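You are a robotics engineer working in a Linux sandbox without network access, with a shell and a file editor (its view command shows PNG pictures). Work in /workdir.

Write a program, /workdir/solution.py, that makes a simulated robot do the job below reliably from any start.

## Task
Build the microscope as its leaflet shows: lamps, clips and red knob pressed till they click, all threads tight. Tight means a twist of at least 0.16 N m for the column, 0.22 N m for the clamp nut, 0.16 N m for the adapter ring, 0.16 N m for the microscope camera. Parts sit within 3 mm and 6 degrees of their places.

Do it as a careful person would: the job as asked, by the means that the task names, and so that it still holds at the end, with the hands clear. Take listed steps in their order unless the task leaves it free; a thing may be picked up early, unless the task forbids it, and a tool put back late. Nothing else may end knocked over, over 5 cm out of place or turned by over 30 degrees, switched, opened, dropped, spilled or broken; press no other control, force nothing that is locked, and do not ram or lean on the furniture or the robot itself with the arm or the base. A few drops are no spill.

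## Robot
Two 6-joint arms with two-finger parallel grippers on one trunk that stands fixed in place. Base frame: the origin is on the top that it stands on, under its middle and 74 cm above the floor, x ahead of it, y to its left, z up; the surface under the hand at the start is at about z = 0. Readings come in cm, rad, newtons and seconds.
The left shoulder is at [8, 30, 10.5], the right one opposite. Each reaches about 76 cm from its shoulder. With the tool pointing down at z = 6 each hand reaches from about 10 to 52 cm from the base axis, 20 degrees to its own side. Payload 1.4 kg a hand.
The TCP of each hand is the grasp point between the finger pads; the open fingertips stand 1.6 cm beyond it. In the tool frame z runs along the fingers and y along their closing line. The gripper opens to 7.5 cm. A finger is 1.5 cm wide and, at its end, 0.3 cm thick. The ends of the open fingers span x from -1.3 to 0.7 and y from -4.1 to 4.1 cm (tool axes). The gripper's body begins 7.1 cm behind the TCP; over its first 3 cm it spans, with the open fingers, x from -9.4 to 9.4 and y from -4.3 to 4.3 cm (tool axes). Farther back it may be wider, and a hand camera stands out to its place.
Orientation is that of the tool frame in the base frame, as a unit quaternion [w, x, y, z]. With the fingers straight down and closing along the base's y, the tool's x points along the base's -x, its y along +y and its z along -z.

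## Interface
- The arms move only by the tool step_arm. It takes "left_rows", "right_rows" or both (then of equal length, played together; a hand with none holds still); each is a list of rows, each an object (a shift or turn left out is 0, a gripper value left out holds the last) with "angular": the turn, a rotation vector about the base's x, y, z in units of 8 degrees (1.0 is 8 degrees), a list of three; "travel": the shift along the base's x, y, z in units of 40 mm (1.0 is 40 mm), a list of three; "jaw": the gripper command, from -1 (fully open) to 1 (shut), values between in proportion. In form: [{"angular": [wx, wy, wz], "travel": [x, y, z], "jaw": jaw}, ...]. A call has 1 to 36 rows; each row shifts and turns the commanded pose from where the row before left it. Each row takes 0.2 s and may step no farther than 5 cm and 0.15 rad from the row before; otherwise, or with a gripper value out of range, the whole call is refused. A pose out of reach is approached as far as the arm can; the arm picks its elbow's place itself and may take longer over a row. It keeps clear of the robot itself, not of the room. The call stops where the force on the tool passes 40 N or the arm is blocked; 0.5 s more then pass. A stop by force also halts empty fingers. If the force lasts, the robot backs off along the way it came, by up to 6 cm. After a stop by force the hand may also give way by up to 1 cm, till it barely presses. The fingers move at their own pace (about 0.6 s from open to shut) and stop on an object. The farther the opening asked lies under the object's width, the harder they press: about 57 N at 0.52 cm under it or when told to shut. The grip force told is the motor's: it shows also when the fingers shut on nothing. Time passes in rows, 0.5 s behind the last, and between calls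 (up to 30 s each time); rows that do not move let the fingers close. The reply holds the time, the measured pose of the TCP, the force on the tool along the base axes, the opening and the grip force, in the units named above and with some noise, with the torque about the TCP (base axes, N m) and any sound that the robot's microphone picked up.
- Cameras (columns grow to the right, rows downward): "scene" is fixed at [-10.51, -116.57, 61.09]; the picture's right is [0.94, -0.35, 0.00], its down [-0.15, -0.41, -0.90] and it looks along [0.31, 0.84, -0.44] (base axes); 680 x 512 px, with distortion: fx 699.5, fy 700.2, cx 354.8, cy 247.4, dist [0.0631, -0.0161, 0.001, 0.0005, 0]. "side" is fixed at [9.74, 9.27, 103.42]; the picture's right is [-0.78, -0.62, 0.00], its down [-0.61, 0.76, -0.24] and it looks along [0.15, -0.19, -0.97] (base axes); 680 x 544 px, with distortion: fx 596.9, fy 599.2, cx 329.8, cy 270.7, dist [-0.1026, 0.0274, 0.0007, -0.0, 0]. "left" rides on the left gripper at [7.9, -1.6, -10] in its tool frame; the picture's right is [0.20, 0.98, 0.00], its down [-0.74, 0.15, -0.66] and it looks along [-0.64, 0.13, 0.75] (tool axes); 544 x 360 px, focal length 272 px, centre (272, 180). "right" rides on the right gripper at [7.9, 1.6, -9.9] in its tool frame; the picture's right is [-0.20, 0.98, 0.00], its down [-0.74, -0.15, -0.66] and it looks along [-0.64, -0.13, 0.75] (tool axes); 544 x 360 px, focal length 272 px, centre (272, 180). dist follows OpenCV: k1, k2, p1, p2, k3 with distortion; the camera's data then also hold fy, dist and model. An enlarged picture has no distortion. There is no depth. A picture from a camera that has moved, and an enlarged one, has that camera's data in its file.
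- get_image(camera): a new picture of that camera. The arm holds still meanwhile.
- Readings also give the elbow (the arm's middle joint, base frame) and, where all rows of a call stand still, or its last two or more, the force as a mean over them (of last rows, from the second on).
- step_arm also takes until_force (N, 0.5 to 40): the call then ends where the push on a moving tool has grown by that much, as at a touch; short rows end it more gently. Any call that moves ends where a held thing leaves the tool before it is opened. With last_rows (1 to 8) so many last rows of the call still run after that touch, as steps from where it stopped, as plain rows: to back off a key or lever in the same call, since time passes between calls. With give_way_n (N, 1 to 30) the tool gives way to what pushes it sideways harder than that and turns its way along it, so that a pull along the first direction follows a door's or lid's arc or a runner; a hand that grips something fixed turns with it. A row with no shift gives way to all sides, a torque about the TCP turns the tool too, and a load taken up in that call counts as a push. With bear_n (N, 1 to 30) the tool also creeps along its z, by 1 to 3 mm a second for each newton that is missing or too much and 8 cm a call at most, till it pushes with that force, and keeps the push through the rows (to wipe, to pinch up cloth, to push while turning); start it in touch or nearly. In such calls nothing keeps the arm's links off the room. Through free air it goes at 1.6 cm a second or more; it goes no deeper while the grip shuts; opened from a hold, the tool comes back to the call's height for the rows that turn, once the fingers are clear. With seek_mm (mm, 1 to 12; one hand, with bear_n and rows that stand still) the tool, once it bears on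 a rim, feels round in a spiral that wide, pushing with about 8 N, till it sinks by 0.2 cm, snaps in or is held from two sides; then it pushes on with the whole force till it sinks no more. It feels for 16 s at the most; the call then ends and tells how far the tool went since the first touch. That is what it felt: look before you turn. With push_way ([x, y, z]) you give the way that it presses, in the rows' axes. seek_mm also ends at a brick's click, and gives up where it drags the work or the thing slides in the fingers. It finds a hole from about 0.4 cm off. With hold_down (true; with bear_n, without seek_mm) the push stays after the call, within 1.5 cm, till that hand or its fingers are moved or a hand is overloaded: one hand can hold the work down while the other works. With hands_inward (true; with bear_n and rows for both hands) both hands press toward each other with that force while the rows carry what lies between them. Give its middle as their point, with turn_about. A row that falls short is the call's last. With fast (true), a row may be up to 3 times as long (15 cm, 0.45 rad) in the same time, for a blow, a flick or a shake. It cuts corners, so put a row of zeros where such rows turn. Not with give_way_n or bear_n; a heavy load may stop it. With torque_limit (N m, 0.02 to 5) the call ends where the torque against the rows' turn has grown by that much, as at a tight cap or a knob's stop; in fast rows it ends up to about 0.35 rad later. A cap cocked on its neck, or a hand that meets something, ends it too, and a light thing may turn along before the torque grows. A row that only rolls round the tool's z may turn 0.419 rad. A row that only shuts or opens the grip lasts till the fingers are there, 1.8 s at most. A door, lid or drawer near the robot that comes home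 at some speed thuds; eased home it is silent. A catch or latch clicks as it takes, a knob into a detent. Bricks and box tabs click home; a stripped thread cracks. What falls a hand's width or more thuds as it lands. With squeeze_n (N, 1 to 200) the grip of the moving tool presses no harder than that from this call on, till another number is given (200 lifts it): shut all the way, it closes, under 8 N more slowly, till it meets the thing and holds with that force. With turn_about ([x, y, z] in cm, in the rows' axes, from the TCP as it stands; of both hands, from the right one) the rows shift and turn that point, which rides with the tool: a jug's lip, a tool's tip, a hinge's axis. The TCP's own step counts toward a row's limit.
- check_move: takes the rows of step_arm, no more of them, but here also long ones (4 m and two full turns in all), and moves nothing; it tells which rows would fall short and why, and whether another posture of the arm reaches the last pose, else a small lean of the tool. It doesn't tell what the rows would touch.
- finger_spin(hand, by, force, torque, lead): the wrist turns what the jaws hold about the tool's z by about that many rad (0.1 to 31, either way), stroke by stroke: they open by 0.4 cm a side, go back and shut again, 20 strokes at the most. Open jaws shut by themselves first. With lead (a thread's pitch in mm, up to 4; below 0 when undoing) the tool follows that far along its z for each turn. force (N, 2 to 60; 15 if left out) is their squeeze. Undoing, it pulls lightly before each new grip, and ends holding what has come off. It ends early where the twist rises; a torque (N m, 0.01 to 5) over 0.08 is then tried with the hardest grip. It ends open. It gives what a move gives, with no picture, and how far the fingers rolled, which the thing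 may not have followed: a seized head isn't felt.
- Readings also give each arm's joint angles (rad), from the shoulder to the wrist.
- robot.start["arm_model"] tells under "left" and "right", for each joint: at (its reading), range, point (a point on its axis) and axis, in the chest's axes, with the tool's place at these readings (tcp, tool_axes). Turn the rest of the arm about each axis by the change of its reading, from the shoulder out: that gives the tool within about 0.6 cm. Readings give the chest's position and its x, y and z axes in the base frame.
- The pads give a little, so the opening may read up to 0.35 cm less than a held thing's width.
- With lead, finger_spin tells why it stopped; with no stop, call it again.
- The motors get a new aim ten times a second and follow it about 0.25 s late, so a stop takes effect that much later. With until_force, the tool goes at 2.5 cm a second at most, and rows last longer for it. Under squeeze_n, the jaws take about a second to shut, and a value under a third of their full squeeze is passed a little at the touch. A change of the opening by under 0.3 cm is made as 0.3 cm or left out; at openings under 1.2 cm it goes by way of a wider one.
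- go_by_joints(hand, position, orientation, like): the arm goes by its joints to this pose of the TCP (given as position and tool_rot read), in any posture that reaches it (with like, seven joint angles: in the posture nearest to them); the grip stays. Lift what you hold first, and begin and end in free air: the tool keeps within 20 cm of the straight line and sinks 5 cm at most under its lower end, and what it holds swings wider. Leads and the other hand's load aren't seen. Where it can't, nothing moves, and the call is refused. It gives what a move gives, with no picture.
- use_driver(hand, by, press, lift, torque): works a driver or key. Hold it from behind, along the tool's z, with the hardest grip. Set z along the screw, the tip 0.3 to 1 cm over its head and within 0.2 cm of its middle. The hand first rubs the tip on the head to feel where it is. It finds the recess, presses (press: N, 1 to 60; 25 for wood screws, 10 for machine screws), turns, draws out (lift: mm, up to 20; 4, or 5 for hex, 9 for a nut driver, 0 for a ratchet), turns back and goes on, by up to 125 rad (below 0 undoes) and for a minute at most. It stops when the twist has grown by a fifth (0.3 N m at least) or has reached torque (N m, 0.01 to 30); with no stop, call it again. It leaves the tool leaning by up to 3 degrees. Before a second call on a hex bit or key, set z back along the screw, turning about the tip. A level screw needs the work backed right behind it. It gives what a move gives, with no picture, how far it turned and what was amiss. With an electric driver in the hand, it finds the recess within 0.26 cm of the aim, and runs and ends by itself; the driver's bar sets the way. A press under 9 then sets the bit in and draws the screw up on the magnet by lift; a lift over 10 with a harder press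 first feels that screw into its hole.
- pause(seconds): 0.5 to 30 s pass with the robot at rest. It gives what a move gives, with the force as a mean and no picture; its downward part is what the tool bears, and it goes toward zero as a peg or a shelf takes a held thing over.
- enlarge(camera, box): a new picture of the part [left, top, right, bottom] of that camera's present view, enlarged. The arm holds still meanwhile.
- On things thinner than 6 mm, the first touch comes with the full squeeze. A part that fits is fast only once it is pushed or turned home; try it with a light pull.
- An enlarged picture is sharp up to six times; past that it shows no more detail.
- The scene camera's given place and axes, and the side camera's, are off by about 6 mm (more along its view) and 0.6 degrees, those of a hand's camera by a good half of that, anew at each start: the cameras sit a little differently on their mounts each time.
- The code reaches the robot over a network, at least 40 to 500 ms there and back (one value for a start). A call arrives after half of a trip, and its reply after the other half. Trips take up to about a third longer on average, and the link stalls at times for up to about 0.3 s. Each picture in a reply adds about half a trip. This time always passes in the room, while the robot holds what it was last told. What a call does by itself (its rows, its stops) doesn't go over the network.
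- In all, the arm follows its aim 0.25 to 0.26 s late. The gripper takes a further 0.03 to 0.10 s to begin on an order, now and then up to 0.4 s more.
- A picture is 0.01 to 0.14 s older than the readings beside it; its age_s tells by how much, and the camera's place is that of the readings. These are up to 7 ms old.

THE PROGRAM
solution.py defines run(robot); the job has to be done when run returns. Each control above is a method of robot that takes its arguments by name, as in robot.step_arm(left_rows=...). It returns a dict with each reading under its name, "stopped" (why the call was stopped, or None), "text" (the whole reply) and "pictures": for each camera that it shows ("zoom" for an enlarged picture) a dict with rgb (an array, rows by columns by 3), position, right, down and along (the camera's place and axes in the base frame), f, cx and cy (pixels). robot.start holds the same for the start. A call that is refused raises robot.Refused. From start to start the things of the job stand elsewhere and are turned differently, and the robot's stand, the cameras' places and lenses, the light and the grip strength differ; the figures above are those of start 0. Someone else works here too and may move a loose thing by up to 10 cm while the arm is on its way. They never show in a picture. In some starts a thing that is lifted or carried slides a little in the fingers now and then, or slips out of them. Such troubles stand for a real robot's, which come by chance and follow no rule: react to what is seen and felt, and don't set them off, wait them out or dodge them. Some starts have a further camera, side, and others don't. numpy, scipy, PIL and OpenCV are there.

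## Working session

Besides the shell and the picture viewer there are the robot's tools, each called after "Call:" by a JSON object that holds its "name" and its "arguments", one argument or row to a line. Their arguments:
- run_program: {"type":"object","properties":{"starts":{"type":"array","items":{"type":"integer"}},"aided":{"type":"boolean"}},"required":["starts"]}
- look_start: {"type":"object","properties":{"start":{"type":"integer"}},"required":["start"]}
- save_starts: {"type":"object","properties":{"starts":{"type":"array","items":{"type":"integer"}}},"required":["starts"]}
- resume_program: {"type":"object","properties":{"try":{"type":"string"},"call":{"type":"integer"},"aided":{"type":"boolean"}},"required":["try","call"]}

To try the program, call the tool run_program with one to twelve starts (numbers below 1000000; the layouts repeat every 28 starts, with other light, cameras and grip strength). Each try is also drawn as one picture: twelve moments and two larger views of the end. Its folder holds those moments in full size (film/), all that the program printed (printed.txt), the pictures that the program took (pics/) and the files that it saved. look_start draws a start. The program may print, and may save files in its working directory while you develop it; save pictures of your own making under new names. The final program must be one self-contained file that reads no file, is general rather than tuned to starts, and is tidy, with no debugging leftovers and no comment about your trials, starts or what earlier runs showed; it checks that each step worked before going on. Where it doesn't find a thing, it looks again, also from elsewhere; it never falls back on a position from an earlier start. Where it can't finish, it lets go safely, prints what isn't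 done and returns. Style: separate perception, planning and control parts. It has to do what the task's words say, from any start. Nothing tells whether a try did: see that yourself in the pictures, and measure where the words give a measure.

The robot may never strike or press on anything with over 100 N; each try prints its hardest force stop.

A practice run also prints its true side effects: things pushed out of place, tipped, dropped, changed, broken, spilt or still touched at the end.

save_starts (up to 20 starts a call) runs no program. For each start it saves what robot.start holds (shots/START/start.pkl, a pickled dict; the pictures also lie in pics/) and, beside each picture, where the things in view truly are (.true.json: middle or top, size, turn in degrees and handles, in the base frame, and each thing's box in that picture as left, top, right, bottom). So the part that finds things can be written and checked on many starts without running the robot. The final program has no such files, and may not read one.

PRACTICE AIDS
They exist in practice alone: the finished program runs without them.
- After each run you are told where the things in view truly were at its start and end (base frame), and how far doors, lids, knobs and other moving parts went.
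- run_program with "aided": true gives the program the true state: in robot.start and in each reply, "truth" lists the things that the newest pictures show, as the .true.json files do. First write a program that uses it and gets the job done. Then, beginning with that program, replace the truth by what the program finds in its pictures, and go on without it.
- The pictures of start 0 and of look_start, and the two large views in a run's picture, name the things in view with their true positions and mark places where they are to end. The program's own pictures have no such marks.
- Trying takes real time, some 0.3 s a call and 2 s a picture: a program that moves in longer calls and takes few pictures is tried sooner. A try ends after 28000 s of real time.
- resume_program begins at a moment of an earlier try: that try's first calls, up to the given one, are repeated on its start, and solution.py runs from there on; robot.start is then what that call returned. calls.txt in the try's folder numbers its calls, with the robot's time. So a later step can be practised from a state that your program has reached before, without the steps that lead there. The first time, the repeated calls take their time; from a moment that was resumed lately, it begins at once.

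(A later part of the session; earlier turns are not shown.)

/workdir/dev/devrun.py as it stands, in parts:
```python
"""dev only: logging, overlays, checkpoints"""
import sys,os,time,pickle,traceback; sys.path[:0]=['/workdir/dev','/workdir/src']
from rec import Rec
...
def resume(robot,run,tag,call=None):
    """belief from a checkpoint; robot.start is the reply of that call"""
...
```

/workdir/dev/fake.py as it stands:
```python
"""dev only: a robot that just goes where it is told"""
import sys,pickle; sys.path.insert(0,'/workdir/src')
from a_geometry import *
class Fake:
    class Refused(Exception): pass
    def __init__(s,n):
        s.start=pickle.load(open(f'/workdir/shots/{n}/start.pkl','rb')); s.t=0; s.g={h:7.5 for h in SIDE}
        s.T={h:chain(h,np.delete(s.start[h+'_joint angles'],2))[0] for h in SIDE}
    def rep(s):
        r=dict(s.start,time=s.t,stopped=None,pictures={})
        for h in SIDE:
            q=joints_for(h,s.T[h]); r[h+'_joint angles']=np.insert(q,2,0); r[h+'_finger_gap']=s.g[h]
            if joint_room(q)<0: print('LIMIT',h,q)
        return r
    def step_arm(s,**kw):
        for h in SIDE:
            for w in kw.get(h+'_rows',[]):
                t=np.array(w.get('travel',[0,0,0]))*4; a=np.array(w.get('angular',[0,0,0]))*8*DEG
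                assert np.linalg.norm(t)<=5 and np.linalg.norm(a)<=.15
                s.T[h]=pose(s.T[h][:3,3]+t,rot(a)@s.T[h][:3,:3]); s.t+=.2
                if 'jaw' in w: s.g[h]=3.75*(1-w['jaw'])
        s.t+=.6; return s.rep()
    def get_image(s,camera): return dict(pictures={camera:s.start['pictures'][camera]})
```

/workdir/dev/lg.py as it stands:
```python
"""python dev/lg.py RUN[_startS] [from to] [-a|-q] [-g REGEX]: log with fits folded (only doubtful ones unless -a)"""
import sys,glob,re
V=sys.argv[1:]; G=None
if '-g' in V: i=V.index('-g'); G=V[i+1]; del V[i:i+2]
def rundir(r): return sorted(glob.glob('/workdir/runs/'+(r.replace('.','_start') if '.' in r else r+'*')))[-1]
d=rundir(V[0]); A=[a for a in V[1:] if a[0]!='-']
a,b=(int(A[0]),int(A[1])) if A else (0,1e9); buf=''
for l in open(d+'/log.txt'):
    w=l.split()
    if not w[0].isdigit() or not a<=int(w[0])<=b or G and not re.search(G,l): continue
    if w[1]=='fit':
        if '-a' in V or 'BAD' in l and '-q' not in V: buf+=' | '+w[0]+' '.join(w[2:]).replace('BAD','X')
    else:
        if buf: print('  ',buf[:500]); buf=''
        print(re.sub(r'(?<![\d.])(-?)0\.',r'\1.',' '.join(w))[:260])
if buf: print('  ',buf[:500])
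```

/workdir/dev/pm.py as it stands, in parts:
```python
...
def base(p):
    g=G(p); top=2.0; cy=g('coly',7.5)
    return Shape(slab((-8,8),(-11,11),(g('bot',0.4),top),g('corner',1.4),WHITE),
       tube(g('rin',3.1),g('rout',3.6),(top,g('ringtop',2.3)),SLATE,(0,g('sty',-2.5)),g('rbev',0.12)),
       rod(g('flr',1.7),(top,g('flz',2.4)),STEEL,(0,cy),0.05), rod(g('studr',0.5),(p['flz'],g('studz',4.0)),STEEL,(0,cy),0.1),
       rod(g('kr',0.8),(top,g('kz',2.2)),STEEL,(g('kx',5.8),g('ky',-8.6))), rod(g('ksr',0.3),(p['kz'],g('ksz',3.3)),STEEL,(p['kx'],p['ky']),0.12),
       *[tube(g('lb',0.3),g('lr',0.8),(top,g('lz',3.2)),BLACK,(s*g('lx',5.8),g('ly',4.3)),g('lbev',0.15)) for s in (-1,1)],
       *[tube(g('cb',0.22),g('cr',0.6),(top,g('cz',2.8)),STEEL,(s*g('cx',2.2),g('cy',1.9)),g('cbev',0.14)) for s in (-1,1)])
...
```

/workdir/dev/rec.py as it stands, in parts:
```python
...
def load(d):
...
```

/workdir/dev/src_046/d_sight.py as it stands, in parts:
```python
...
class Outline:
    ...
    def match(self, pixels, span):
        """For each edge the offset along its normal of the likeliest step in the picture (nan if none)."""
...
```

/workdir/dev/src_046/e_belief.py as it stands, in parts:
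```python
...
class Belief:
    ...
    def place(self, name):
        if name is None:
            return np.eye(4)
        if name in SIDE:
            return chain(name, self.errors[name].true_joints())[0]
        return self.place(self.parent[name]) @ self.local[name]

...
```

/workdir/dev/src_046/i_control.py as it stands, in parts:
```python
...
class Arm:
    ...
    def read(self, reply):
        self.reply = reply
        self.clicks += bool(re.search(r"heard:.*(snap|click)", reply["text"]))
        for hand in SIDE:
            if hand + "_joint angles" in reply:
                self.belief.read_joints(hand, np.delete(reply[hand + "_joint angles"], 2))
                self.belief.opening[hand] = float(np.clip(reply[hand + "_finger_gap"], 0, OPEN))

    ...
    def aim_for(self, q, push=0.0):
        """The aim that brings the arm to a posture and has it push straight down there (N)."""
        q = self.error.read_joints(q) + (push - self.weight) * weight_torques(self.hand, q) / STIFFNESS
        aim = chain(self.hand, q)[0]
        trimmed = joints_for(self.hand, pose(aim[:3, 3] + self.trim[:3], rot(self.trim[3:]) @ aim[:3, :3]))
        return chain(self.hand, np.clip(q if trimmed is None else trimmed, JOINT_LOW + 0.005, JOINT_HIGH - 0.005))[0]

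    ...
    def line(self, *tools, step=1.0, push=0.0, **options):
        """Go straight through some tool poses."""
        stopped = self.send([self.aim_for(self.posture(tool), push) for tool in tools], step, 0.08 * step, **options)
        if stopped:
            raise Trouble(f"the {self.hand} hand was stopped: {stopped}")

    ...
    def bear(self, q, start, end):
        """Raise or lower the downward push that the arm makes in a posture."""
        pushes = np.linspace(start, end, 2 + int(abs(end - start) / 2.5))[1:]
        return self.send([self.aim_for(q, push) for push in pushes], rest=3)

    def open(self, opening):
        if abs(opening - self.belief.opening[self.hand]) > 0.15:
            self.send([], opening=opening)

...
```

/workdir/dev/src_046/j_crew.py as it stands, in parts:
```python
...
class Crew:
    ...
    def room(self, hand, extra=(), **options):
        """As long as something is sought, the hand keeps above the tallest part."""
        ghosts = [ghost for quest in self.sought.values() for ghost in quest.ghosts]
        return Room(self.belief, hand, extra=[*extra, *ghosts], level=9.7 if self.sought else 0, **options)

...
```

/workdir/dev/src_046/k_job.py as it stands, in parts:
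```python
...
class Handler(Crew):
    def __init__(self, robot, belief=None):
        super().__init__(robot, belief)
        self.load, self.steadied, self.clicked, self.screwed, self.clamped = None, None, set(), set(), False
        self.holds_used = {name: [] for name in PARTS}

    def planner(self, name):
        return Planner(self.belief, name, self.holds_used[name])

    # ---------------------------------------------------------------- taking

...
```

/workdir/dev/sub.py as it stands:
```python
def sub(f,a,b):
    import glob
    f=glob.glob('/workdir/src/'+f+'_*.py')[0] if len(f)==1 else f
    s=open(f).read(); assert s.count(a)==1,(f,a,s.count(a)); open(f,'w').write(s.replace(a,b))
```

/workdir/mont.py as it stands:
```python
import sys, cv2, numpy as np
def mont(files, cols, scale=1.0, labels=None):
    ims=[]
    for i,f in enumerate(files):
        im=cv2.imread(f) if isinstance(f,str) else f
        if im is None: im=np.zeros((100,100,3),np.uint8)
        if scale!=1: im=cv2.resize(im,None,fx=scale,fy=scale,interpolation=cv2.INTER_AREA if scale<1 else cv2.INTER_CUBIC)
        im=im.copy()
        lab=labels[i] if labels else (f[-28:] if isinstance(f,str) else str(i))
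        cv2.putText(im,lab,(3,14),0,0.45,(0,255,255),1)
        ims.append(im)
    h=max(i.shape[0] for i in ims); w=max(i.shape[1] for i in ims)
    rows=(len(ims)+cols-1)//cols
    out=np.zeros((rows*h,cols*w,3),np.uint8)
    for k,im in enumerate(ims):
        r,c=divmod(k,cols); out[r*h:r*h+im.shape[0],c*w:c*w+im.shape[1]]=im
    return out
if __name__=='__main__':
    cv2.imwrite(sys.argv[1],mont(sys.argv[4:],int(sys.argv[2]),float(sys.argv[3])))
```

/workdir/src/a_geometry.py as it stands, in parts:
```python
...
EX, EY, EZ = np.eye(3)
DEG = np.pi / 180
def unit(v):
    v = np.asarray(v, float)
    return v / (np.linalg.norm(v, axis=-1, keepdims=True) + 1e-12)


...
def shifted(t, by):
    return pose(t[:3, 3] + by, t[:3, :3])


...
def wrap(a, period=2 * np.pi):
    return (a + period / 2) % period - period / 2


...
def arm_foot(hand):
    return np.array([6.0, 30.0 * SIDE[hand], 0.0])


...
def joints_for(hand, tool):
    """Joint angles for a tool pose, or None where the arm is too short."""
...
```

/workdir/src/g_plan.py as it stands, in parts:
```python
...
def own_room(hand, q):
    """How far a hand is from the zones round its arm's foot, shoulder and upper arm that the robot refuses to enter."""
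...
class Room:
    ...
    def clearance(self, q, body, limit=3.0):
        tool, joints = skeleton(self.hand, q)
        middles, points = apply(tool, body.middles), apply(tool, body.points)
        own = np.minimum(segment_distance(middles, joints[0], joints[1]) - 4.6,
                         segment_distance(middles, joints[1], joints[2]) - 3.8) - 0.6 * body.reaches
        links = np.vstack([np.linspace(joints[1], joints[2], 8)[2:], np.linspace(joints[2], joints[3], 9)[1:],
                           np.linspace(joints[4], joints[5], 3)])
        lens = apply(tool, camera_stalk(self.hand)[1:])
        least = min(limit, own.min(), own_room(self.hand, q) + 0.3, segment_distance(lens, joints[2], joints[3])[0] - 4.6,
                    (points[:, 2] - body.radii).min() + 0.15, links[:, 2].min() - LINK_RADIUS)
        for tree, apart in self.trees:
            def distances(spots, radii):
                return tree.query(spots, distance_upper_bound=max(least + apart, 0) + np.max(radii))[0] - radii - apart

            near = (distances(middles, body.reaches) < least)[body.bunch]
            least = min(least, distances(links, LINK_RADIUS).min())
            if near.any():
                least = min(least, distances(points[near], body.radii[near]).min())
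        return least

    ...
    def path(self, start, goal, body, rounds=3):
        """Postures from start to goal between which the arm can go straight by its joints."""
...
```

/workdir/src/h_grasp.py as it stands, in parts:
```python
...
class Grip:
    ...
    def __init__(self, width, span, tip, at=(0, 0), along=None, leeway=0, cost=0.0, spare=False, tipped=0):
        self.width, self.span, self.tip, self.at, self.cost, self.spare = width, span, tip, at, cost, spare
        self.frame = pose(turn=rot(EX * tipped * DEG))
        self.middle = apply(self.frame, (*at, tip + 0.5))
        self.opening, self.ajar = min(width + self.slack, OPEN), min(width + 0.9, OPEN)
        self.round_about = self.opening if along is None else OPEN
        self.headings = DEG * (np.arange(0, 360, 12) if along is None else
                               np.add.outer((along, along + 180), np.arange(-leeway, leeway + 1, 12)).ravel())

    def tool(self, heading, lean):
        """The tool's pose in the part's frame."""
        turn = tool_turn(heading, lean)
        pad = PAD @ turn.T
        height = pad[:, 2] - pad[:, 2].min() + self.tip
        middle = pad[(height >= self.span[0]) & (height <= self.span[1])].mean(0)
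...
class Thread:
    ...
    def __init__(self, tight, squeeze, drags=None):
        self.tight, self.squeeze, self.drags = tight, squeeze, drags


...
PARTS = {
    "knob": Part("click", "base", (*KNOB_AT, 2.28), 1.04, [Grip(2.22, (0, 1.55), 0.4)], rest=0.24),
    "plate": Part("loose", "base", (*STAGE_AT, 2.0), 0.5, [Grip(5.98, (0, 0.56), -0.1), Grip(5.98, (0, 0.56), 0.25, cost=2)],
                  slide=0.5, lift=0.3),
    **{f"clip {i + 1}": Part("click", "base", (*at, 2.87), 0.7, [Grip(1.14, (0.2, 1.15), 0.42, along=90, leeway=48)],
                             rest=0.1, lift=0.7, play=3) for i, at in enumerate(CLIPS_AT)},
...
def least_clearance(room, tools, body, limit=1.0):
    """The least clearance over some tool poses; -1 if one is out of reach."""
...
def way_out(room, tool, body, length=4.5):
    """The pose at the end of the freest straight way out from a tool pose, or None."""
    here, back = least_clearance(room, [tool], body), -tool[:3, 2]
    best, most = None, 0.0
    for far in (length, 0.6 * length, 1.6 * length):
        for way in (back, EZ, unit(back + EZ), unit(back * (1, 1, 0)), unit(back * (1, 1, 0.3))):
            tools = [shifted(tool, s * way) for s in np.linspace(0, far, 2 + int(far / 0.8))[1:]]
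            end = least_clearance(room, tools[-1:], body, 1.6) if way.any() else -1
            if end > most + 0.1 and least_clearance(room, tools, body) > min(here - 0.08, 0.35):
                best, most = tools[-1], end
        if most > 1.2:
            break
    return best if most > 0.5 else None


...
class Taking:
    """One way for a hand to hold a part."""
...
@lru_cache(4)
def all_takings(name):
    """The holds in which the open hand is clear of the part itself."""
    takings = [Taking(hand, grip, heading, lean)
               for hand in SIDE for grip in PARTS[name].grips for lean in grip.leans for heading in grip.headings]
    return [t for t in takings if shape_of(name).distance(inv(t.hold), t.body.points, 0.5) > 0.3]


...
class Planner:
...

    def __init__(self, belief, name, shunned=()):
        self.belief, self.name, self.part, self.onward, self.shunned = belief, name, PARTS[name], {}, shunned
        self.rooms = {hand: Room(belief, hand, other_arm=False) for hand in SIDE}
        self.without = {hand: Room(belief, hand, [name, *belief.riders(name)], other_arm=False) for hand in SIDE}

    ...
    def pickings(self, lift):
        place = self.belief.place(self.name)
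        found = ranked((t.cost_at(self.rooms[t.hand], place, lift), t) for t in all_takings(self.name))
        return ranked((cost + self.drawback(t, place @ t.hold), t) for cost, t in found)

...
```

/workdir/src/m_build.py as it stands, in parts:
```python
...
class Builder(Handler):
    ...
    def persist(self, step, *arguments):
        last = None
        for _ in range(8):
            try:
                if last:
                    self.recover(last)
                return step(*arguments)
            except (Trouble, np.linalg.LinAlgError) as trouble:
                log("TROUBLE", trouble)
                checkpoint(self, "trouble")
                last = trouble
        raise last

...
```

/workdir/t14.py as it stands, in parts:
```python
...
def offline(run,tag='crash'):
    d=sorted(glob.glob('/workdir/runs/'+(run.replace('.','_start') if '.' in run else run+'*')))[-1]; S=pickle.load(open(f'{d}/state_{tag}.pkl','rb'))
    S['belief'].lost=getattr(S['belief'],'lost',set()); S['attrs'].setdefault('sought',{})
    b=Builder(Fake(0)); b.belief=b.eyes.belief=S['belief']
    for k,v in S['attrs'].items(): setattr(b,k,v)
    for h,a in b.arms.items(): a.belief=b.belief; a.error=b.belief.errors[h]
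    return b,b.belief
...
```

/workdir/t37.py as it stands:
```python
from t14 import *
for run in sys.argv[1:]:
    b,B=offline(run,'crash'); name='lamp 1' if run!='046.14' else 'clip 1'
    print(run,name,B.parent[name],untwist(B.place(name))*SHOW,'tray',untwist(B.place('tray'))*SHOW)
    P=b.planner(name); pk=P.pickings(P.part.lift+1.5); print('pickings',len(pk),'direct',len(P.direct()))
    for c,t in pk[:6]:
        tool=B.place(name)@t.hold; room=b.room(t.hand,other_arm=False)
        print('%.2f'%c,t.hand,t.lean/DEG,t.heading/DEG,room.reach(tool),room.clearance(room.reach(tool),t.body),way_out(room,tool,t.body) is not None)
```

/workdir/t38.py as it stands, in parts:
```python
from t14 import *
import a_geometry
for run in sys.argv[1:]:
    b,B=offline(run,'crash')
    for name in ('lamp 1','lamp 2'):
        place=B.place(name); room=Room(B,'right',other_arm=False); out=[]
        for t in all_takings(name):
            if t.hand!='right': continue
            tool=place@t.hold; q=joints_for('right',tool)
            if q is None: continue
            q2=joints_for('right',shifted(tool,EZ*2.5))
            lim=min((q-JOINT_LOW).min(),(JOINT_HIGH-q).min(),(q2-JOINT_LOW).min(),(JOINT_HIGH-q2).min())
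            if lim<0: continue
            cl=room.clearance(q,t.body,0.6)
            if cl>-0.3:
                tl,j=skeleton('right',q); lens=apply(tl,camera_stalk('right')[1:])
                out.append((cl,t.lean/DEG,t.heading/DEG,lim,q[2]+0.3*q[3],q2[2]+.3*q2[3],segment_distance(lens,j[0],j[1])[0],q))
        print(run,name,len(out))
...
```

```bash
cd /workdir && cat > t47.py <<'E'
from t14 import *
for run in sys.argv[1:]:
    b,B=offline(run,'crash'); name='lamp 1'
    P=b.planner(name); pk=P.pickings(P.part.lift+1.5)
    for c,t in pk[:3]:
        tool=B.place(name)@t.hold; room=b.room(t.hand,other_arm=False); back=-tool[:3,2]; print(run,t.lean/DEG,t.heading/DEG)
        for way in (back, EZ, unit(back + EZ), unit(back * (1, 1, 0)), unit(back * (1, 1, 0.3))):
            print('  ',way,np.array([least_clearance(room,[shifted(tool,s*way)],t.body,2) for s in np.arange(0,7.3,0.8)]),np.array([own_room(t.hand,joints_for(t.hand,shifted(tool,s*way))) for s in (0,2.4,4.8)]))
E
python t47.py 046.16 046.15
```

```text
046.16 35.0 96.0
   [-0.6  -0.06  0.8 ] [ 0.43 -0.02 -1.   -1.   -1.   -1.   -1.   -1.   -1.   -1.  ] [ 0.69 -0.89 -1.79]
   [0. 0. 1.] [0.43 0.35 0.29 0.32 0.46 0.7  1.02 1.37 1.65 2.  ] [0.69 0.41 0.95]
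   [-0.31 -0.03  0.95] [ 0.43  0.14 -0.14 -1.   -1.   -1.   -1.   -1.   -1.    0.15] [ 0.69 -0.28 -0.42]
   [-1.  -0.1  0. ] [ 0.43 -0.17 -1.   -1.   -1.   -1.   -1.   -1.   -1.   -1.  ] [ 0.69 -1.28 -2.69]
   [-0.92 -0.09  0.37] [ 0.43 -0.18 -1.   -1.   -1.   -1.   -1.   -1.   -1.   -1.  ] [ 0.69 -1.42 -3.11]
046.16 42.0 96.0
   [-0.69 -0.07  0.72] [ 0.47 -0.09 -1.   -1.   -1.   -1.   -1.   -1.   -1.   -1.  ] [ 1.23 -0.87 -2.58]
   [0. 0. 1.] [ 0.47  0.32  0.17  0.03 -0.08 -0.09  0.02  0.23  0.54  0.93] [1.23 0.28 0.13]
   [-0.37 -0.04  0.93] [ 0.47  0.09 -0.29 -1.   -1.   -1.   -1.   -1.   -1.   -1.  ] [ 1.23 -0.43 -1.45]
   [-1.  -0.1  0. ] [ 0.47 -0.18 -0.8  -1.   -1.   -1.   -1.   -1.   -1.   -1.  ] [ 1.23 -0.41 -1.79]
   [-0.95 -0.09  0.3 ] [ 0.47 -0.2  -1.   -1.   -1.   -1.   -1.   -1.   -1.   -1.  ] [ 1.23 -0.79 -2.43]
046.16 49.0 96.0
   [-0.77 -0.08  0.63] [ 0.46  0.07 -0.51 -1.06 -1.   -1.   -1.   -1.   -1.   -1.  ] [ 1.8  -0.05 -1.88]
   [0. 0. 1.] [ 0.46  0.47  0.38  0.23  0.08 -0.07 -0.21 -0.27 -0.21 -0.04] [1.8  0.99 0.14]
   [-0.43 -0.04  0.9 ] [ 0.46  0.26 -0.15 -0.56 -1.   -1.   -1.   -1.   -1.   -1.  ] [ 1.8   0.36 -1.43]
   [-1.  -0.1  0. ] [ 0.46  0.02 -0.59 -1.   -1.   -1.   -1.   -1.   -1.   -1.  ] [ 1.8  -0.59 -0.91]
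   [-0.97 -0.1   0.24] [ 0.46  0.01 -0.63 -1.   -1.   -1.   -1.   -1.   -1.   -1.  ] [ 1.8  -0.52 -1.54]
046.15 35.0 96.0
   [-0.57 -0.18  0.8 ] [0.23 0.37 0.32 0.43 0.44 0.39 0.47 0.96 1.64 2.  ] [-0.07  1.12  1.62]
   [0. 0. 1.] [0.23 0.44 0.43 0.55 0.78 1.07 1.25 1.66 1.77 2.  ] [-0.07  1.37  1.61]
   [-0.3  -0.09  0.95] [0.23 0.39 0.37 0.49 0.52 0.54 0.58 0.98 1.59 2.  ] [-0.07  1.36  1.59]
   [-0.95 -0.3   0.  ] [ 0.23 -1.   -1.   -1.   -1.   -1.   -1.   -1.   -1.   -1.  ] [-0.07 -0.22  0.01]
   [-0.89 -0.28  0.37] [ 0.23  0.02 -1.    0.41  0.4   0.54  1.04  0.95  0.62  0.17] [-0.07  0.21  1.06]
046.15 -42.0 276.0
   [-0.66 -0.21  0.72] [ 0.39  0.48  0.2  -1.   -1.   -1.   -1.   -1.   -1.   -1.  ] [ 0.37 -0.62 -1.06]
   [0. 0. 1.] [ 0.39  0.45  0.43  0.35  0.41  0.28  0.07 -1.   -1.    0.05] [ 0.37  0.63 -0.23]
   [-0.36 -0.11  0.93] [ 0.39  0.43  0.39  0.37 -1.   -1.   -1.   -1.   -1.   -1.  ] [ 0.37  0.23 -1.05]
   [-0.95 -0.3   0.  ] [ 0.39 -1.   -1.   -1.   -1.   -1.   -1.   -1.   -1.   -1.  ] [ 0.37 -1.1  -1.1 ]
   [-0.91 -0.28  0.3 ] [ 0.39  0.28 -1.   -1.   -1.   -1.   -1.   -1.   -1.   -1.  ] [ 0.37 -1.1  -1.1 ]
046.15 -35.0 276.0
   [-0.57 -0.18  0.8 ] [ 0.5   0.52  0.27 -1.   -1.   -1.   -1.   -1.   -1.   -1.  ] [ 1.06 -0.53 -1.55]
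   [0. 0. 1.] [0.5  0.42 0.46 0.34 0.14 0.03 0.03 0.12 0.3  0.58] [ 1.06  0.04 -0.27]
   [-0.3  -0.09  0.95] [ 0.5   0.47  0.36 -1.   -1.   -1.   -1.   -1.   -1.   -1.  ] [ 1.06 -0.35 -1.12]
   [-0.95 -0.3   0.  ] [ 0.5   0.48 -1.   -1.   -1.   -1.   -1.   -1.   -1.   -1.  ] [ 1.06 -1.1  -1.1 ]
   [-0.89 -0.28  0.37] [ 0.5   0.46  0.11 -1.   -1.   -1.   -1.   -1.   -1.   -1.  ] [ 1.06 -0.31 -1.1 ]
```

```bash
cd /workdir && cat > /tmp/e.py <<'E'
import sys; sys.path.insert(0,'/workdir/dev')
from sub import sub
sub('g','own_room(self.hand, q) + 0.3,','own_room(self.hand, q) + 0.8,')
sub('h','''        self.headings = DEG * (np.arange(0, 360, 12) if along is None else
                               np.add.outer((along, along + 180), np.arange(-leeway, leeway + 1, 12)).ravel())
''','''        self.headings = DEG * (np.arange(0, 360, 12) if along is None else
                               np.add.outer((along, along + 180), np.arange(-leeway, leeway + 1, 12)).ravel())

    def attitudes(self, attempt):
        """Headings and leans to try; those of each further attempt lie between the ones before."""
        sideways, over = wrap(attempt * np.array([0.382, 0.586]), 1)
        return product(self.headings + sideways * 12 * DEG * (len(self.headings) > 2), self.leans + over * 5 * DEG)
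''')
sub('h','''def all_takings(name):
    """The holds in which the open hand is clear of the part itself."""
    takings = [Taking(hand, grip, heading, lean)
               for hand in SIDE for grip in PARTS[name].grips for lean in grip.leans for heading in grip.headings]
''','''def all_takings(name, attempt):
    """The holds in which the open hand is clear of the part itself."""
    takings = [Taking(hand, grip, *attitude) for hand in SIDE for grip in PARTS[name].grips for attitude in grip.attitudes(attempt)]
''')
sub('h','''    def __init__(self, belief, name, shunned=()):
        self.belief, self.name, self.part, self.onward, self.shunned = belief, name, PARTS[name], {}, shunned
''','''    def __init__(self, belief, name, shunned=(), attempt=0):
        self.belief, self.name, self.part, self.onward, self.shunned = belief, name, PARTS[name], {}, shunned
        self.takings = all_takings(name, attempt)
''')
s=open('/workdir/src/h_grasp.py').read().replace('all_takings(self.name)','self.takings'); open('/workdir/src/h_grasp.py','w').write(s)
sub('h','''    best, most = None, 0.0
    for far in (length, 0.6 * length, 1.6 * length):
        for way in (back, EZ, unit(back + EZ), unit(back * (1, 1, 0)), unit(back * (1, 1, 0.3))):
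''','''    ahead = unit((tool[:3, 3] - arm_foot(room.hand)) * (1, 1, 0))
    best, most = None, 0.0
    for far in (length, 0.6 * length, 1.6 * length):
        for way in (back, EZ, unit(back + EZ), unit(back * (1, 1, 0)), unit(back * (1, 1, 0.3)), unit(EZ + 0.25 * ahead)):
''')
sub('k','''        self.holds_used = {name: [] for name in PARTS}
''','''        self.holds_used, self.attempt = {name: [] for name in PARTS}, 0
''')
sub('k','self.holds_used[name])\n\n','self.holds_used[name], self.attempt)\n\n')
sub('m','''        for _ in range(8):
            try:''','''        for self.attempt in range(8):
            try:''')
E
python /tmp/e.py && grep -n "all_takings" src/*.py dev/*.py; sed -i 's/all_takings(name)/all_takings(name,0)/' t38.py; python t37.py 046.15 046.16;  python dev/lg.py 046.14 -q 60 325| cut -c1-170 | head -120
```

```text
src/h_grasp.py:216:def all_takings(name, attempt):
src/h_grasp.py:232:        self.takings = all_takings(name, attempt)
046.15 lamp 1 tray [ 24.95 -35.95   2.     1.68  -1.03 -78.71] tray [ 24.19 -43.47   0.07  -0.02   0.44 -78.4 ]
pickings 3 direct 1
0.72 right 35.0 96.0 [-0.58 -0.61  2.63  0.69  1.09 -0.77] 0.43406356917361943 True
1.31 right -42.0 276.0 [-1.1  -0.54  2.87  0.65  0.82  1.8 ] 0.38597432589171804 True
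1.35 right -35.0 276.0 [-0.99 -0.6   2.81  0.73  0.96  1.91] 0.4986170213067417 True
046.16 lamp 1 tray [ 29.04 -33.43   1.99   1.24  -1.68 -89.88] tray [ 26.88 -40.7    0.08  -0.2    0.05 -89.41]
pickings 8 direct 7
0.65 right 35.0 96.0 [-0.25 -0.56  2.63  0.46  1.37 -0.29] 0.4340635691736261 False
0.69 right 42.0 96.0 [-0.29 -0.68  2.74  0.36  1.31 -0.3 ] 0.46784088095866827 False
0.77 right 49.0 96.0 [-0.34 -0.8   2.84  0.26  1.23 -0.3 ] 0.4573990922693558 False
0.90 right 49.0 84.0 [-0.18 -0.85  2.87  0.24  1.51 -0.05] 0.2918448543825398 True
0.99 right 35.0 84.0 [-0.17 -0.59  2.65  0.44  1.53 -0.05] 0.19418028101758167 True
1.14 right 56.0 96.0 [-0.4  -0.91  2.95  0.15  1.15 -0.3 ] 0.233536386114831 True
62 remeasured left 1 [ .08 .1 1.88 .05 -.04 .66]
65 remeasured right 1 [-.09 .14 2.01 .45 .56 .43]
71 aligned [ .11 -.06 1.8 -. -.34 .08]
76 aligned [ . .04 1.51 .1 -.06 -.4 ]
77 lowered .14 [ . . .21 .06 -.13 -.43] [ 3.2 -6.8 3.1]
78 push 10 [ .66 -.45 10.69] [-.05 -.03 -.02 .1 -.18 -.44] False None
79 push 15 [ .22 . 13.86] [-.08 -.03 -.1 .12 -.1 -.43] False None
80 push 20 [-.19 -.43 18.65] [-.09 -.05 -.21 -.23 .27 -.43] False None
81 push 24 [-.12 -1.07 21.89] [-.17 -.15 -.41 -.49 .43 -.44] True None
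85 let go [ .04 -.03 .12 -.19 -.1 -.34]
87 END knob [-.07 .03 .02 .39 .67 -. ]
87 SAVED knob wall 332 cpu 45
89 TAKE plate right 28.00 72.00 -.10 (0, 0)
96 at grasp [-.03 -.06 .08 -.02 .1 .18]
97 width 5.85 5.98
99 in hand True [ .02 .02 .06 .11 -.33 .08] force [-.2 -.2 -.5]
103 remeasured right 1 [-.02 -.33 1.66 -.13 -.53 -.9 ]
106 remeasured left 0 [-.04 -.29 1.6 .01 -.41 -.88]
110 aligned [-.02 .01 .81 .15 .24 .02]
111 lowered .50 [-.04 -.02 .57 .13 .13 .08] [ .1 -.3 1. ]
114 let go [-.04 -.02 .57 .13 .13 .08]
116 END plate [-.05 -.01 -.03 .06 .1 . ]
116 SAVED plate wall 412 cpu 53
118 TAKE clip 1 right 14.00 90.00 .42 (0, 0)
126 at grasp [-.01 -.05 .1 .1 .07 .05]
127 width .95 1.14
129 in hand True [ .01 .05 .11 1.8 -1.72 .14] force [ .9 1. -.9]
132 remeasured right 1 [ .18 .2 1.98 -.03 -.71 -.59]
135 remeasured left 1 [ .22 .21 1.95 -1.09 -3.4 -.93]
141 aligned [.01 .09 1.25 .06 .28 .07]
142 lowered .00 [.02 .01 .56 .1 .43 .15] [-.8 -.2 2.6]
143 nudged [ .05 -.03 .07 .09 .44 .1 ] [.87 .51 3.6 ]
145 squaring [.08 .02 .13 .14 .12 .03]
146 push 10 [-1.19 .44 8.46] [.21 . .01 .13 .33 .02] False None
147 push 15 [-.65 .35 13.12] [ .26 -.02 -.12 .04 .16 -.01] False None
148 push 20 [-.75 .33 17.96] [ .27 -.07 -.18 -.19 -.03 .14] False None
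149 push 24 [ .26 .55 21.48] [ .34 -.22 -.32 -.43 -.19 .18] False None
150 push 28 [ .13 .64 24.76] [ .41 -.28 -.45 -.72 -.38 .14] False None
151 push 31 [-.32 .31 26.82] [ .53 -.38 -.85 -1.18 -.83 .22] False None
152 push 34 [-.49 .3 29.87] [ .54 -.47 -.88 -1.24 -.84 .16] False None
156 let go [.09 .04 .18 .33 .61 .32]
158 END clip 1 [ .03 . .08 .14 -5.26 -5.23]
158 REDO clip 1
161 TAKE clip 1 left 14.00 66.00 .42 (0, 0)
169 at grasp [ .07 -.02 .27 -.23 .1 -.37]
170 width .97 1.14
172 remeasured left 1 [ -.06 -.01 .19 -.71 -2.8 -16.69]
175 remeasured right 0 [ -.06 -.01 .18 -.7 -2.84 -16.7 ]
177 squaring [ -.06 -.02 .18 -.72 -2.75 -16.73]
185 squaring [-.02 .01 .18 -.02 -3.08 -.15]
186 push 10 [ .75 -.36 13.12] [-.05 .01 .06 -.07 -2.5 .07] False None
187 push 15 [-.4 .35 17.53] [-.17 .01 -.09 -.12 -2.09 .13] False None
188 push 20 [-.27 -.29 21.52] [-.13 -.05 -.14 -.08 -2.06 .03] False None
189 push 24 [-.51 .69 24.64] [-.32 -.17 -.42 -.51 -1.4 .18] False None
190 push 28 [-.33 .18 27.52] [-.51 -.32 -.93 -1.04 -.71 .09] False None
191 push 31 [-.81 -.08 30.07] [-.51 -.31 -.96 -1.11 -.6 -.02] False None
192 push 34 [ .06 -.83 34.78] [ . .06 .22 .27 -2.49 .02] False stopped in row 5 (left hand): the arm was blocked (hand on something outside); the commanded pose is now th
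196 let go [-.03 .03 .17 .2 -2.43 -.19]
198 END clip 1 [ . -.05 .11 -2.63 4.11 -2.19]
198 REDO clip 1
201 TAKE clip 1 right 14.00 222.00 .42 (0, 0)
206 TROUBLE the clip 1 is not where it should be
206 SAVED trouble206 wall 631 cpu 68
226 sighting clip 1 226 .40 .34 .49 [ 51.76 -10.67]
226 looking for clip 1 [52.42 -9.13 .5 ]
230 sighting clip 1 230 .55 .15 .32 [53.07 25.66]
230 looking for clip 1 [22 24 0]
233 sighting clip 1 233 .67 .20 .30 [55.12 -2.53]
233 looking for clip 1 [38 24 0]
236 sighting clip 1 236 .55 .41 .51 [39.28 34.58]
236 looking for clip 1 [40.96 34.55 .5 ]
239 sighting clip 1 239 .54 .20 .28 [58.19 3.03]
239 looking for clip 1 [22 8 0]
242 sighting clip 1 242 .34 .19 .28 [-3.78 29.83]
242 looking for clip 1 [38 8 0]
246 sighting clip 1 246 .54 .20 .30 [59.08 3.89]
246 looking for clip 1 [22 -8 0]
249 sighting clip 1 249 .67 .13 .22 [53.06 27.44]
249 looking for clip 1 [38 -8 0]
252 sighting clip 1 252 .46 .40 .60 [52.16 2.45]
252 looking for clip 1 [52.56 .9 .73]
255 sighting clip 1 255 .50 .26 .43 [ 58.94 -15.05]
255 looking for clip 1 [ 22 -24 0]
258 sighting clip 1 258 .45 .10 .20 [24. 33.9]
258 looking for clip 1 [ 38 -24 0]
261 sighting clip 1 261 .37 .21 .35 [53.23 -9.77]
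261 looking for clip 1 [ 22 -40 0]
264 sighting clip 1 264 .35 .17 .24 [ 8.41 -54.37]
264 looking for clip 1 [ 38 -40 0]
267 sighting clip 1 267 .48 .33 .51 [ 53.7 -30.44]
267 looking for clip 1 [ 54.51 -30.42 1.98]
270 sighting clip 1 270 .43 .19 .33 [ 53.57 -30.85]
270 looking for clip 1 [22 24 0]
273 sighting clip 1 273 .63 .30 .44 [28.66 41.54]
273 looking for clip 1 [38 24 0]
276 sighting clip 1 276 .56 .28 .41 [29.24 41.39]
276 looking for clip 1 [22 8 0]
279 sighting clip 1 279 .35 .12 .16 [-3.14 29.34]
279 looking for clip 1 [38 8 0]
282 sighting clip 1 282 .57 .23 .34 [58.8 3.9]
282 looking for clip 1 [22 -8 0]
286 sighting clip 1 286 .60 .13 .24 [53.14 27.52]
286 looking for clip 1 [38 -8 0]
289 sighting clip 1 289 .43 .39 .59 [52.14 1.64]
289 looking for clip 1 [52.54 .09 .74]
292 sighting clip 1 292 .54 .33 .42 [59.4 -5.79]
292 looking for clip 1 [57.77 -5.39 .5 ]
296 sighting clip 1 296 .51 .25 .51 [58.15 1.15]
296 looking for clip 1 [ 22 -24 0]
299 sighting clip 1 299 .39 .22 .51 [43.52 31.74]
299 looking for clip 1 [ 38 -24 0]
302 sighting clip 1 302 .46 .22 .46 [ 52.15 -27.11]
302 looking for clip 1 [ 22 -40 0]
305 sighting clip 1 305 .43 .21 .35 [57.25 .45]
305 looking for clip 1 [ 38 -40 0]
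308 sighting clip 1 308 .52 .41 .66 [ 52.63 -25.57]
308 looking for clip 1 [ 52.91 -24. .74]
311 sighting clip 1 311 .55 .19 .29 [ 60.39 -33.33]
311 looking for clip 1 [22 24 0]
314 sighting clip 1 314 .56 .19 .27 [55.05 -2.61]
```

```bash
cd /workdir && for d in runs/045_* runs/046_*; do echo -n "$(basename $d): "; python - $d <<'E'
import sys,re
L=open(sys.argv[1]+'/log.txt').read().split('\n'); out=[]; last=None
for l in L:
    m=re.match(r'\d+ push (\d+) \[\s*(\S+)\s+(\S+)\s+(\S+)\s*\] \[(.*?)\] (True|False)',l)
    if m: last=m
    if ' let go' in l or 'END' in l:
        m=re.match(r'\d+ END (knob|clip .|lamp \d) ',l)
        if m: out.append('%s:%s'%(m[1][0]+m[1][-1], '%s%s(%.0f)'%(last[1],'' if last[6]=='True' else 'X',float(last[4])) if last else '-')); last=None
print(' '.join(out))
E
done; python - <<'E'
import sys; sys.path[:0]=['/workdir/dev']
from rec import *
for n,name,kw,r in load('/workdir/runs/046_start14'):
    t=[l for l in r.get('text','').split('\n') if 'heard' in l]
    if t: print(n,name,t)
E
```

```text
045_start10: kb:28(24) c1:15(13) c2:15(12) l1:20(18) l2:28(26)
045_start11: 
045_start5: kb:15(14) c1:10(8) c2:10(9) l1:28(24) l2:28(28)
045_start7: kb:20(18) c1:10(9) c2:15(14) l1:20(18) l2:15(13)
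045_start8: kb:28(27) c1:- c2:10(9) l1:20(18) l2:20(17)
045_start9: kb:20(20) c1:15(14) c2:15(13) l1:28(24) l2:15(15)
046_start12: kb:20(15) c1:28X(25) c1:10(10) c2:15(13) l1:20(19) l2:31(28)
046_start13: kb:20(19) c1:10(7) c2:- l1:20(18) l2:24(19)
046_start14: kb:24(22) c1:34X(30) c1:34X(35)
046_start15: kb:20(15) c1:- c2:15(12)
046_start16: kb:31(27) c1:- c2:10(10)
046_start17: kb:28(26) c1:10(8) c2:15(15) l1:24(20) l2:20(17)
046_start18: kb:20(18) c1:10(8) c2:- l1:20(17) l2:20(19)
046_start20: kb:20(17) c1:15(16) c2:- l1:24(22) l2:24X(21) l2:28(26)
046_start21: kb:28(24) c1:15(12) c2:- l1:24X(21) l1:24(22) l2:24(21)
046_start22: kb:20(17) c1:10(7) c2:10(11) l1:20(19) l2:24(21)
81 step_arm ['heard: snap']
```

```bash
cd /workdir && cat dev/ov.py | head -40; python dev/lg.py 046.14 -a 136 160 | cut -c1-150 | grep -v "fit . \(base\|tray\|knob\|plate\)"
```

```text
"""python dev/ov.py RUN n n n : pictures with fit overlays -> v/a.png"""
import sys,glob; sys.path[:0]=['/workdir/dev','/workdir']
from rec import *
from mont import mont
d=sorted(glob.glob('/workdir/runs/'+(sys.argv[1].replace('.','_start') if '.' in sys.argv[1] else sys.argv[1]+'*')))[-1]; L=load(d); n0=int(open(d+'/log.txt').readline().split()[0]) if 0 else 0
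import os
if os.path.exists(d+'/n0'): n0=int(open(d+'/n0').read())
if os.path.exists('/workdir/v/a.png'): os.remove('/workdir/v/a.png')
P=sorted(e[0] for e in L if e[1] in('get_image','enlarge')); used=[]
ims=[]; labs=[]; plain='-p' in sys.argv
for n in [int(a)-n0 for a in sys.argv[2:] if a[0]!='-']:
    n=min([k for k in P if k not in used],key=lambda k:abs(k-n-.1)); used.append(n)
    im=cv2.imread(glob.glob(f'{d}/im/{n:04d}_*')[0]); im=(255*(im/255.)**.85).astype(np.uint8)
    for e in L:
        if e[1]=='note' and e[2].get('n')==n and not plain:
            for p,ok in zip(e[2]['px'],e[2]['ok']): cv2.circle(im,tuple((p*16).round().astype(int).tolist()),10,(0,255,0) if ok else (255,0,255),-1,cv2.LINE_AA,4)
    ims.append(im); labs.append(str(n+n0))
cv2.imwrite('/workdir/v/a.png',mont(ims,min(3,len(ims)) if len(ims)!=4 else 2,1 if len(ims)<3 else .8,labs))
    | 137l base 300 0.85/1.7 | 137l plate 266 0.98/1.2 | 137l clip 1 254 0.82/2.7 | 138r base 300 0.73/3.2 | 138r plate 120 0.80/1.8 | 138r clip 1 222
141 aligned [.01 .09 1.25 .06 .28 .07]
142 lowered .00 [.02 .01 .56 .1 .43 .15] [-.8 -.2 2.6]
143 nudged [ .05 -.03 .07 .09 .44 .1 ] [.87 .51 3.6 ]
    | 144l base 300 0.81/2.0 | 144l plate 267 0.97/2.2 | 144l clip 1 219 0.86/2.5 | 145r base 300 0.79/1.6 | 145r plate 138 0.76/1.3 | 145r clip 1 251
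145 squaring [.08 .02 .13 .14 .12 .03]
146 push 10 [-1.19 .44 8.46] [.21 . .01 .13 .33 .02] False None
147 push 15 [-.65 .35 13.12] [ .26 -.02 -.12 .04 .16 -.01] False None
148 push 20 [-.75 .33 17.96] [ .27 -.07 -.18 -.19 -.03 .14] False None
149 push 24 [ .26 .55 21.48] [ .34 -.22 -.32 -.43 -.19 .18] False None
150 push 28 [ .13 .64 24.76] [ .41 -.28 -.45 -.72 -.38 .14] False None
151 push 31 [-.32 .31 26.82] [ .53 -.38 -.85 -1.18 -.83 .22] False None
152 push 34 [-.49 .3 29.87] [ .54 -.47 -.88 -1.24 -.84 .16] False None
156 let go [.09 .04 .18 .33 .61 .32]
    | 157l base 300 0.89/5.1 | 157l plate 263 0.95/2.3 | 158r base 300 0.85/1.2 | 158r plate 136 0.80/2.4 | 158l clip 1 300 0.89/4.5 | 158r clip 1 300
158 END clip 1 [ .03 . .08 .14 -5.26 -5.23]
158 REDO clip 1
```

```bash
cd /workdir && python dev/ov.py 046.14 144 145 157 158 197 198 -p
```

```text
(no output)
```

View /workdir/v/a.png

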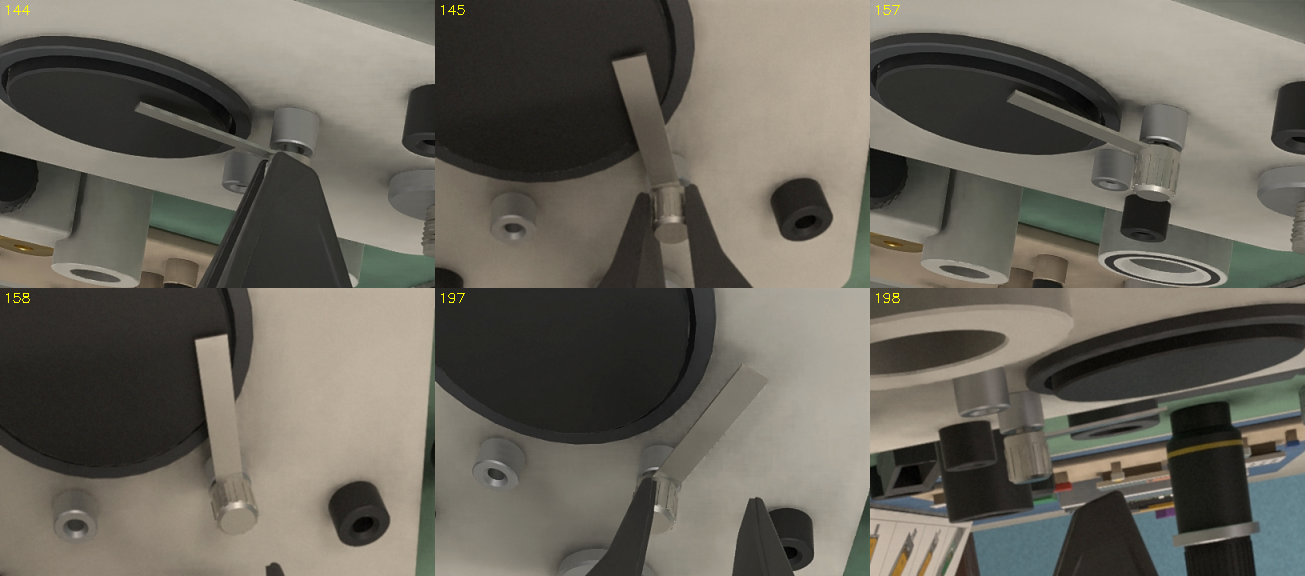

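```bash
cd /workdir && for s in 12 13 17 20 22; do echo "== $s"; grep -v " fit \|sighting" runs/046_start$s/log.txt | awk '/TAKE clip 1/{f=1} /SAVED clip 2/{f=0} f' | grep -v "width\|at grasp\|remeasured\|SAVED\|in hand" | cut -c1-120 | sed 's/  */ /g; s/0\././g'; done
```

```text
== 12
105 TAKE clip 1 right 21.00 66.00 .42 (0, 0)
127 aligned [ .05 -.01 1.06 -.32 .07 .17]
128 lowered .00 [ .06 -.05 .23 -.05 .41 -.11] [1.3 .1 .7]
129 nudged [ .01 -.08 .01 -.02 .42 -.13] [1.05 .92 3.75]
131 squaring [ .04 -.01 .08 .07 -.05 -.15]
132 push 10 [-.09 .18 9.42] [ .17 -.05 -.06 .01 -.28 -.11] False None
133 push 15 [-.22 .32 13.6 ] [ .2 -.07 -.1 .13 -.32 -.1 ] False None
134 push 20 [-.81 -.43 18.3 ] [ .31 -.19 -.13 -.12 -.6 .06] False None
135 push 24 [ .52 1.09 22.6 ] [ .49 -.35 -.4 -.57 -.86 . ] False None
136 push 28 [ .51 .96 24.6 ] [ .6 -.42 -.73 -.9 -1.29 .09] False None
140 let go [ .05 .03 .17 .27 .39 -.12]
142 END clip 1 [ .03 .05 .11 .67 -5.31 2.03]
142 REDO clip 1
144 TAKE clip 1 right 14.00 114.00 .42 (0, 0)
157 squaring [ .01 . .08 1.9 -7.77 -.34]
158 push 10 [-.19 -.64 1.22] [ .03 -.03 -.11 1.34 -7.22 .08] True None
162 let go [ .03 -.03 -.09 1.36 -7. .17]
164 END clip 1 [ .03 .02 -.02 .36 -5. -.01]
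166 TAKE clip 2 right 14.00 9.00 .42 (0, 0)
185 aligned [.02 .07 1.15 .07 .55 .15]
186 lowered .00 [-.01 -.03 .51 .17 .64 .21] [1.2 .2 3.2]
187 nudged [ .04 -.07 -. .33 .41 .26] [ .06 -.26 2.51]
189 squaring [ . -. .05 .32 .85 .28]
190 push 10 [1.15 .51 9.23] [.07 .01 .04 .81 .98 .01] False None
191 push 15 [-.83 -.12 13.04] [ .12 . -.12 .74 .79 -.01] True None
195 let go [ .02 .09 -. 1.09 1.02 -.13]
197 END clip 2 [-.01 .06 -.08 .62 3.48 .6 ]
== 13
164 TAKE clip 1 right 21.00 66.00 .42 (0, 0)
186 aligned [ .02 -.07 1.04 .09 -.36 -.09]
187 lowered .00 [-. -.04 .35 .48 . -.1 ] [-.1 .8 .7]
188 nudged [ .05 -.13 .02 .36 -.05 -.23] [-.47 -.75 2.11]
190 squaring [ .04 -.03 .11 .27 -.77 -.34]
191 push 10 [.98 1.74 7.44] [ .04 -.05 -.04 .61 -.66 -.22] True None
195 let go [ .03 .04 .08 .87 -.63 -.19]
197 END clip 1 [ .01 .02 -.07 .23 1.83 .26]
199 TAKE clip 2 right 14.00 9.00 .42 (0, 0)
222 aligned [-.12 .04 1.24 .16 .07 -.09]
225 aligned [ .01 -.05 1.24 -.02 .05 .24]
226 lowered .00 [.01 .09 .61 .16 .11 .04] [-.8 1.4 4.6]
227 nudged [ .03 -.05 -.07 -.3 -.1 .04] [-.28 .7 2.34]
229 squaring [-. .02 -.04 -.1 -.04 .05]
232 let go [-. .02 -.04 -.1 -.04 .05]
234 END clip 2 [ .01 .02 -.02 -.18 .34 .07]
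== 17
112 TAKE clip 1 right 21.00 66.00 .42 (0, 0)
133 aligned [-.07 .05 1.26 .16 .27 . ]
134 lowered .00 [-.01 .15 .83 .25 .36 -.17] [-.2 -.1 4.1]
135 nudged [ .01 .1 .72 .01 .5 -.14] [-1.38 .24 6.86]
136 wiggled [-.09 -.1 .19 -.92 .51 -.13] [-.6 -1.1 1.2]
138 squaring [ .04 .02 .1 -1.17 -4.36 -.12]
139 push 10 [.17 1.04 8.21] [ .04 -.06 -.12 -1.66 -4.29 -.06] True None
143 let go [ .02 .05 .05 -1.43 -4.21 -.14]
145 END clip 1 [ .03 .04 -.07 .38 1.58 .73]
147 TAKE clip 2 right 21.00 54.00 .42 (0, 0)
164 aligned [ .02 -.06 1.13 -.24 .57 -.07]
165 lowered .00 [ .09 .04 .17 .03 .37 -.11] [.2 .9 2.5]
167 squaring [ .08 -.02 .06 .27 -1.77 1.79]
171 squaring [ .06 -. .06 .23 -1.57 .51]
172 push 10 [-.78 -.15 1.55] [ .09 -.08 -.1 .05 -1.6 .3 ] False None
173 push 15 [-.17 .74 14.72] [ .05 -.13 -.25 -.17 -1.55 .42] True None
177 let go [ .03 -.04 -.13 .07 -1.48 .39]
179 END clip 2 [ .04 .03 -.05 1.04 .57 .69]
== 20
123 TAKE clip 1 right 14.00 9.00 .42 (0, 0)
146 aligned [-.06 .05 1.3 .27 .12 .01]
147 lowered .00 [-.19 .21 .72 .5 .33 -.01] [-.1 1. 5.6]
148 nudged [-.24 .24 .75 .74 .66 .1 ] [-.88 -.07 5.61]
149 wiggled [-.13 .25 .77 .76 .59 -.18] [-.5 .5 4.2]
160 aligned [-.02 .1 1.39 .13 .27 -.17]
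161 lowered .00 [-.14 .05 .76 .17 .19 -.07] [-.5 -.1 3.3]
162 nudged [-.11 .04 .74 .25 .27 -.09] [.51 .19 6.21]
163 wiggled [-.12 .03 .76 .06 .21 . ] [.5 .2 3.5]
175 aligned [ .12 . 1.12 -.02 -.04 -.17]
177 aligned [ .06 -.03 1.12 -.13 .22 -.01]
178 lowered .00 [ .02 -.04 .03 .05 .29 -.05] [-1.3 -1. -.2]
180 squaring [ .01 -.02 .04 -.04 .28 -.08]
181 push 10 [-.61 -.58 1.74] [ .03 .05 .02 .29 .32 -. ] False None
182 push 15 [ .65 .42 15.64] [ .07 .05 -.1 .22 -.02 -.1 ] True None
186 let go [-.03 .06 -.01 .34 .37 -.06]
188 END clip 1 [ .06 . -.02 .16 -5.2 -.64]
190 TAKE clip 2 right 14.00 9.00 .42 (0, 0)
212 aligned [-.1 -.05 1.28 . -.04 .08]
213 lowered .00 [-.01 -.01 .55 .15 -.05 .01] [-.3 . 3.7]
214 nudged [ .02 -.04 -.01 .2 -.01 .01] [.75 .8 2.48]
216 squaring [-. -.02 .02 .23 .04 . ]
219 let go [-. -.02 .02 .23 .04 . ]
221 END clip 2 [ . .02 -.04 .64 1.36 -.02]
== 22
148 TAKE clip 1 right 21.00 66.00 .42 (0, 0)
169 aligned [-.13 -. 1.12 .06 .25 .33]
174 aligned [ .01 -.04 1.26 . -.04 -.03]
175 lowered .00 [-.05 .26 .74 .32 .21 -.1 ] [. .6 4.1]
176 nudged [-.05 .26 .74 .32 .21 -.1 ] [-.4 .27 6.47]
177 wiggled [-.06 .2 .73 .27 .48 .17] [-1.3 -.7 2.6]
188 aligned [-.06 .01 1.16 .03 .3 .28]
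189 lowered .00 [-.09 .07 .67 .32 .57 .27] [.8 .6 7.5]
190 nudged [ .06 -.04 .07 .1 .23 .03] [-.07 -.29 2.78]
192 squaring [ .07 -.01 .09 .16 -.89 -.03]
193 push 10 [.98 2.39 7.4 ] [ .09 -.02 -.01 .27 -.85 .17] True None
197 let go [-.01 .04 . .38 -.59 .08]
199 END clip 1 [ . . -.07 .21 1.74 1.44]
201 TAKE clip 2 right 21.00 54.00 .42 (0, 0)
220 aligned [-.04 .05 1.29 .16 .38 .06]
221 lowered .00 [-.18 .12 .67 .25 .42 .27] [ .5 -.5 3.9]
222 nudged [-.15 .07 .67 .61 .5 .2 ] [1.52 .48 6.56]
223 wiggled [-.09 .16 .72 .72 .14 .57] [1.2 1.3 3.4]
233 aligned [ .02 .03 1.16 .24 -.18 -.19]
234 lowered .00 [ .01 .12 .59 .14 -.17 -.08] [-1.8 .5 6.6]
235 nudged [ .01 .1 .59 .11 -.18 -.17] [-1.91 -.36 6.59]
236 wiggled [-. -. .08 -.47 -.32 -.05] [-.5 -.2 4. ]
238 squaring [ .07 .03 .08 -.63 -.2 -.19]
239 push 10 [-.68 -.4 11.19] [ .03 .01 -.09 -.99 -.32 -.28] True None
243 let go [-.05 .05 -.01 -.91 -.09 -.36]
245 END clip 2 [ .01 -.01 -.04 -.34 -.83 -.58]
```

```bash
cd /workdir && cat > solution.py <<'E'
import sys; sys.path.insert(0,'/workdir/dev')
from devrun import *
def run(robot):
    robot,b,B,S=resume(robot,'046.14','plate',145)
    arm=b.arms['right']; arm.read(robot.start); arm.trim=np.zeros(6); arm.aim=arm.aim_for(arm.joints); q=arm.joints; T=arm.tool; last=0; base=B.place('base')
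    for push in (10,15,20):
        arm.bear(q,last,push); last=push; print('push',push,arm.force,(arm.tool-T)[:3,3]@base[:3,:3],arm.clicks)
        if push>=15:
            for a in np.arange(7)*np.pi/3:
                arm.line(shifted(T,0.25*np.array([np.cos(a),np.sin(a),0])),push=push,rest=2); print('   ',arm.force,(arm.tool-T)[:3,3]@base[:3,:3],arm.clicks)
                if arm.clicks: return
E
```

```text
(no output)
```

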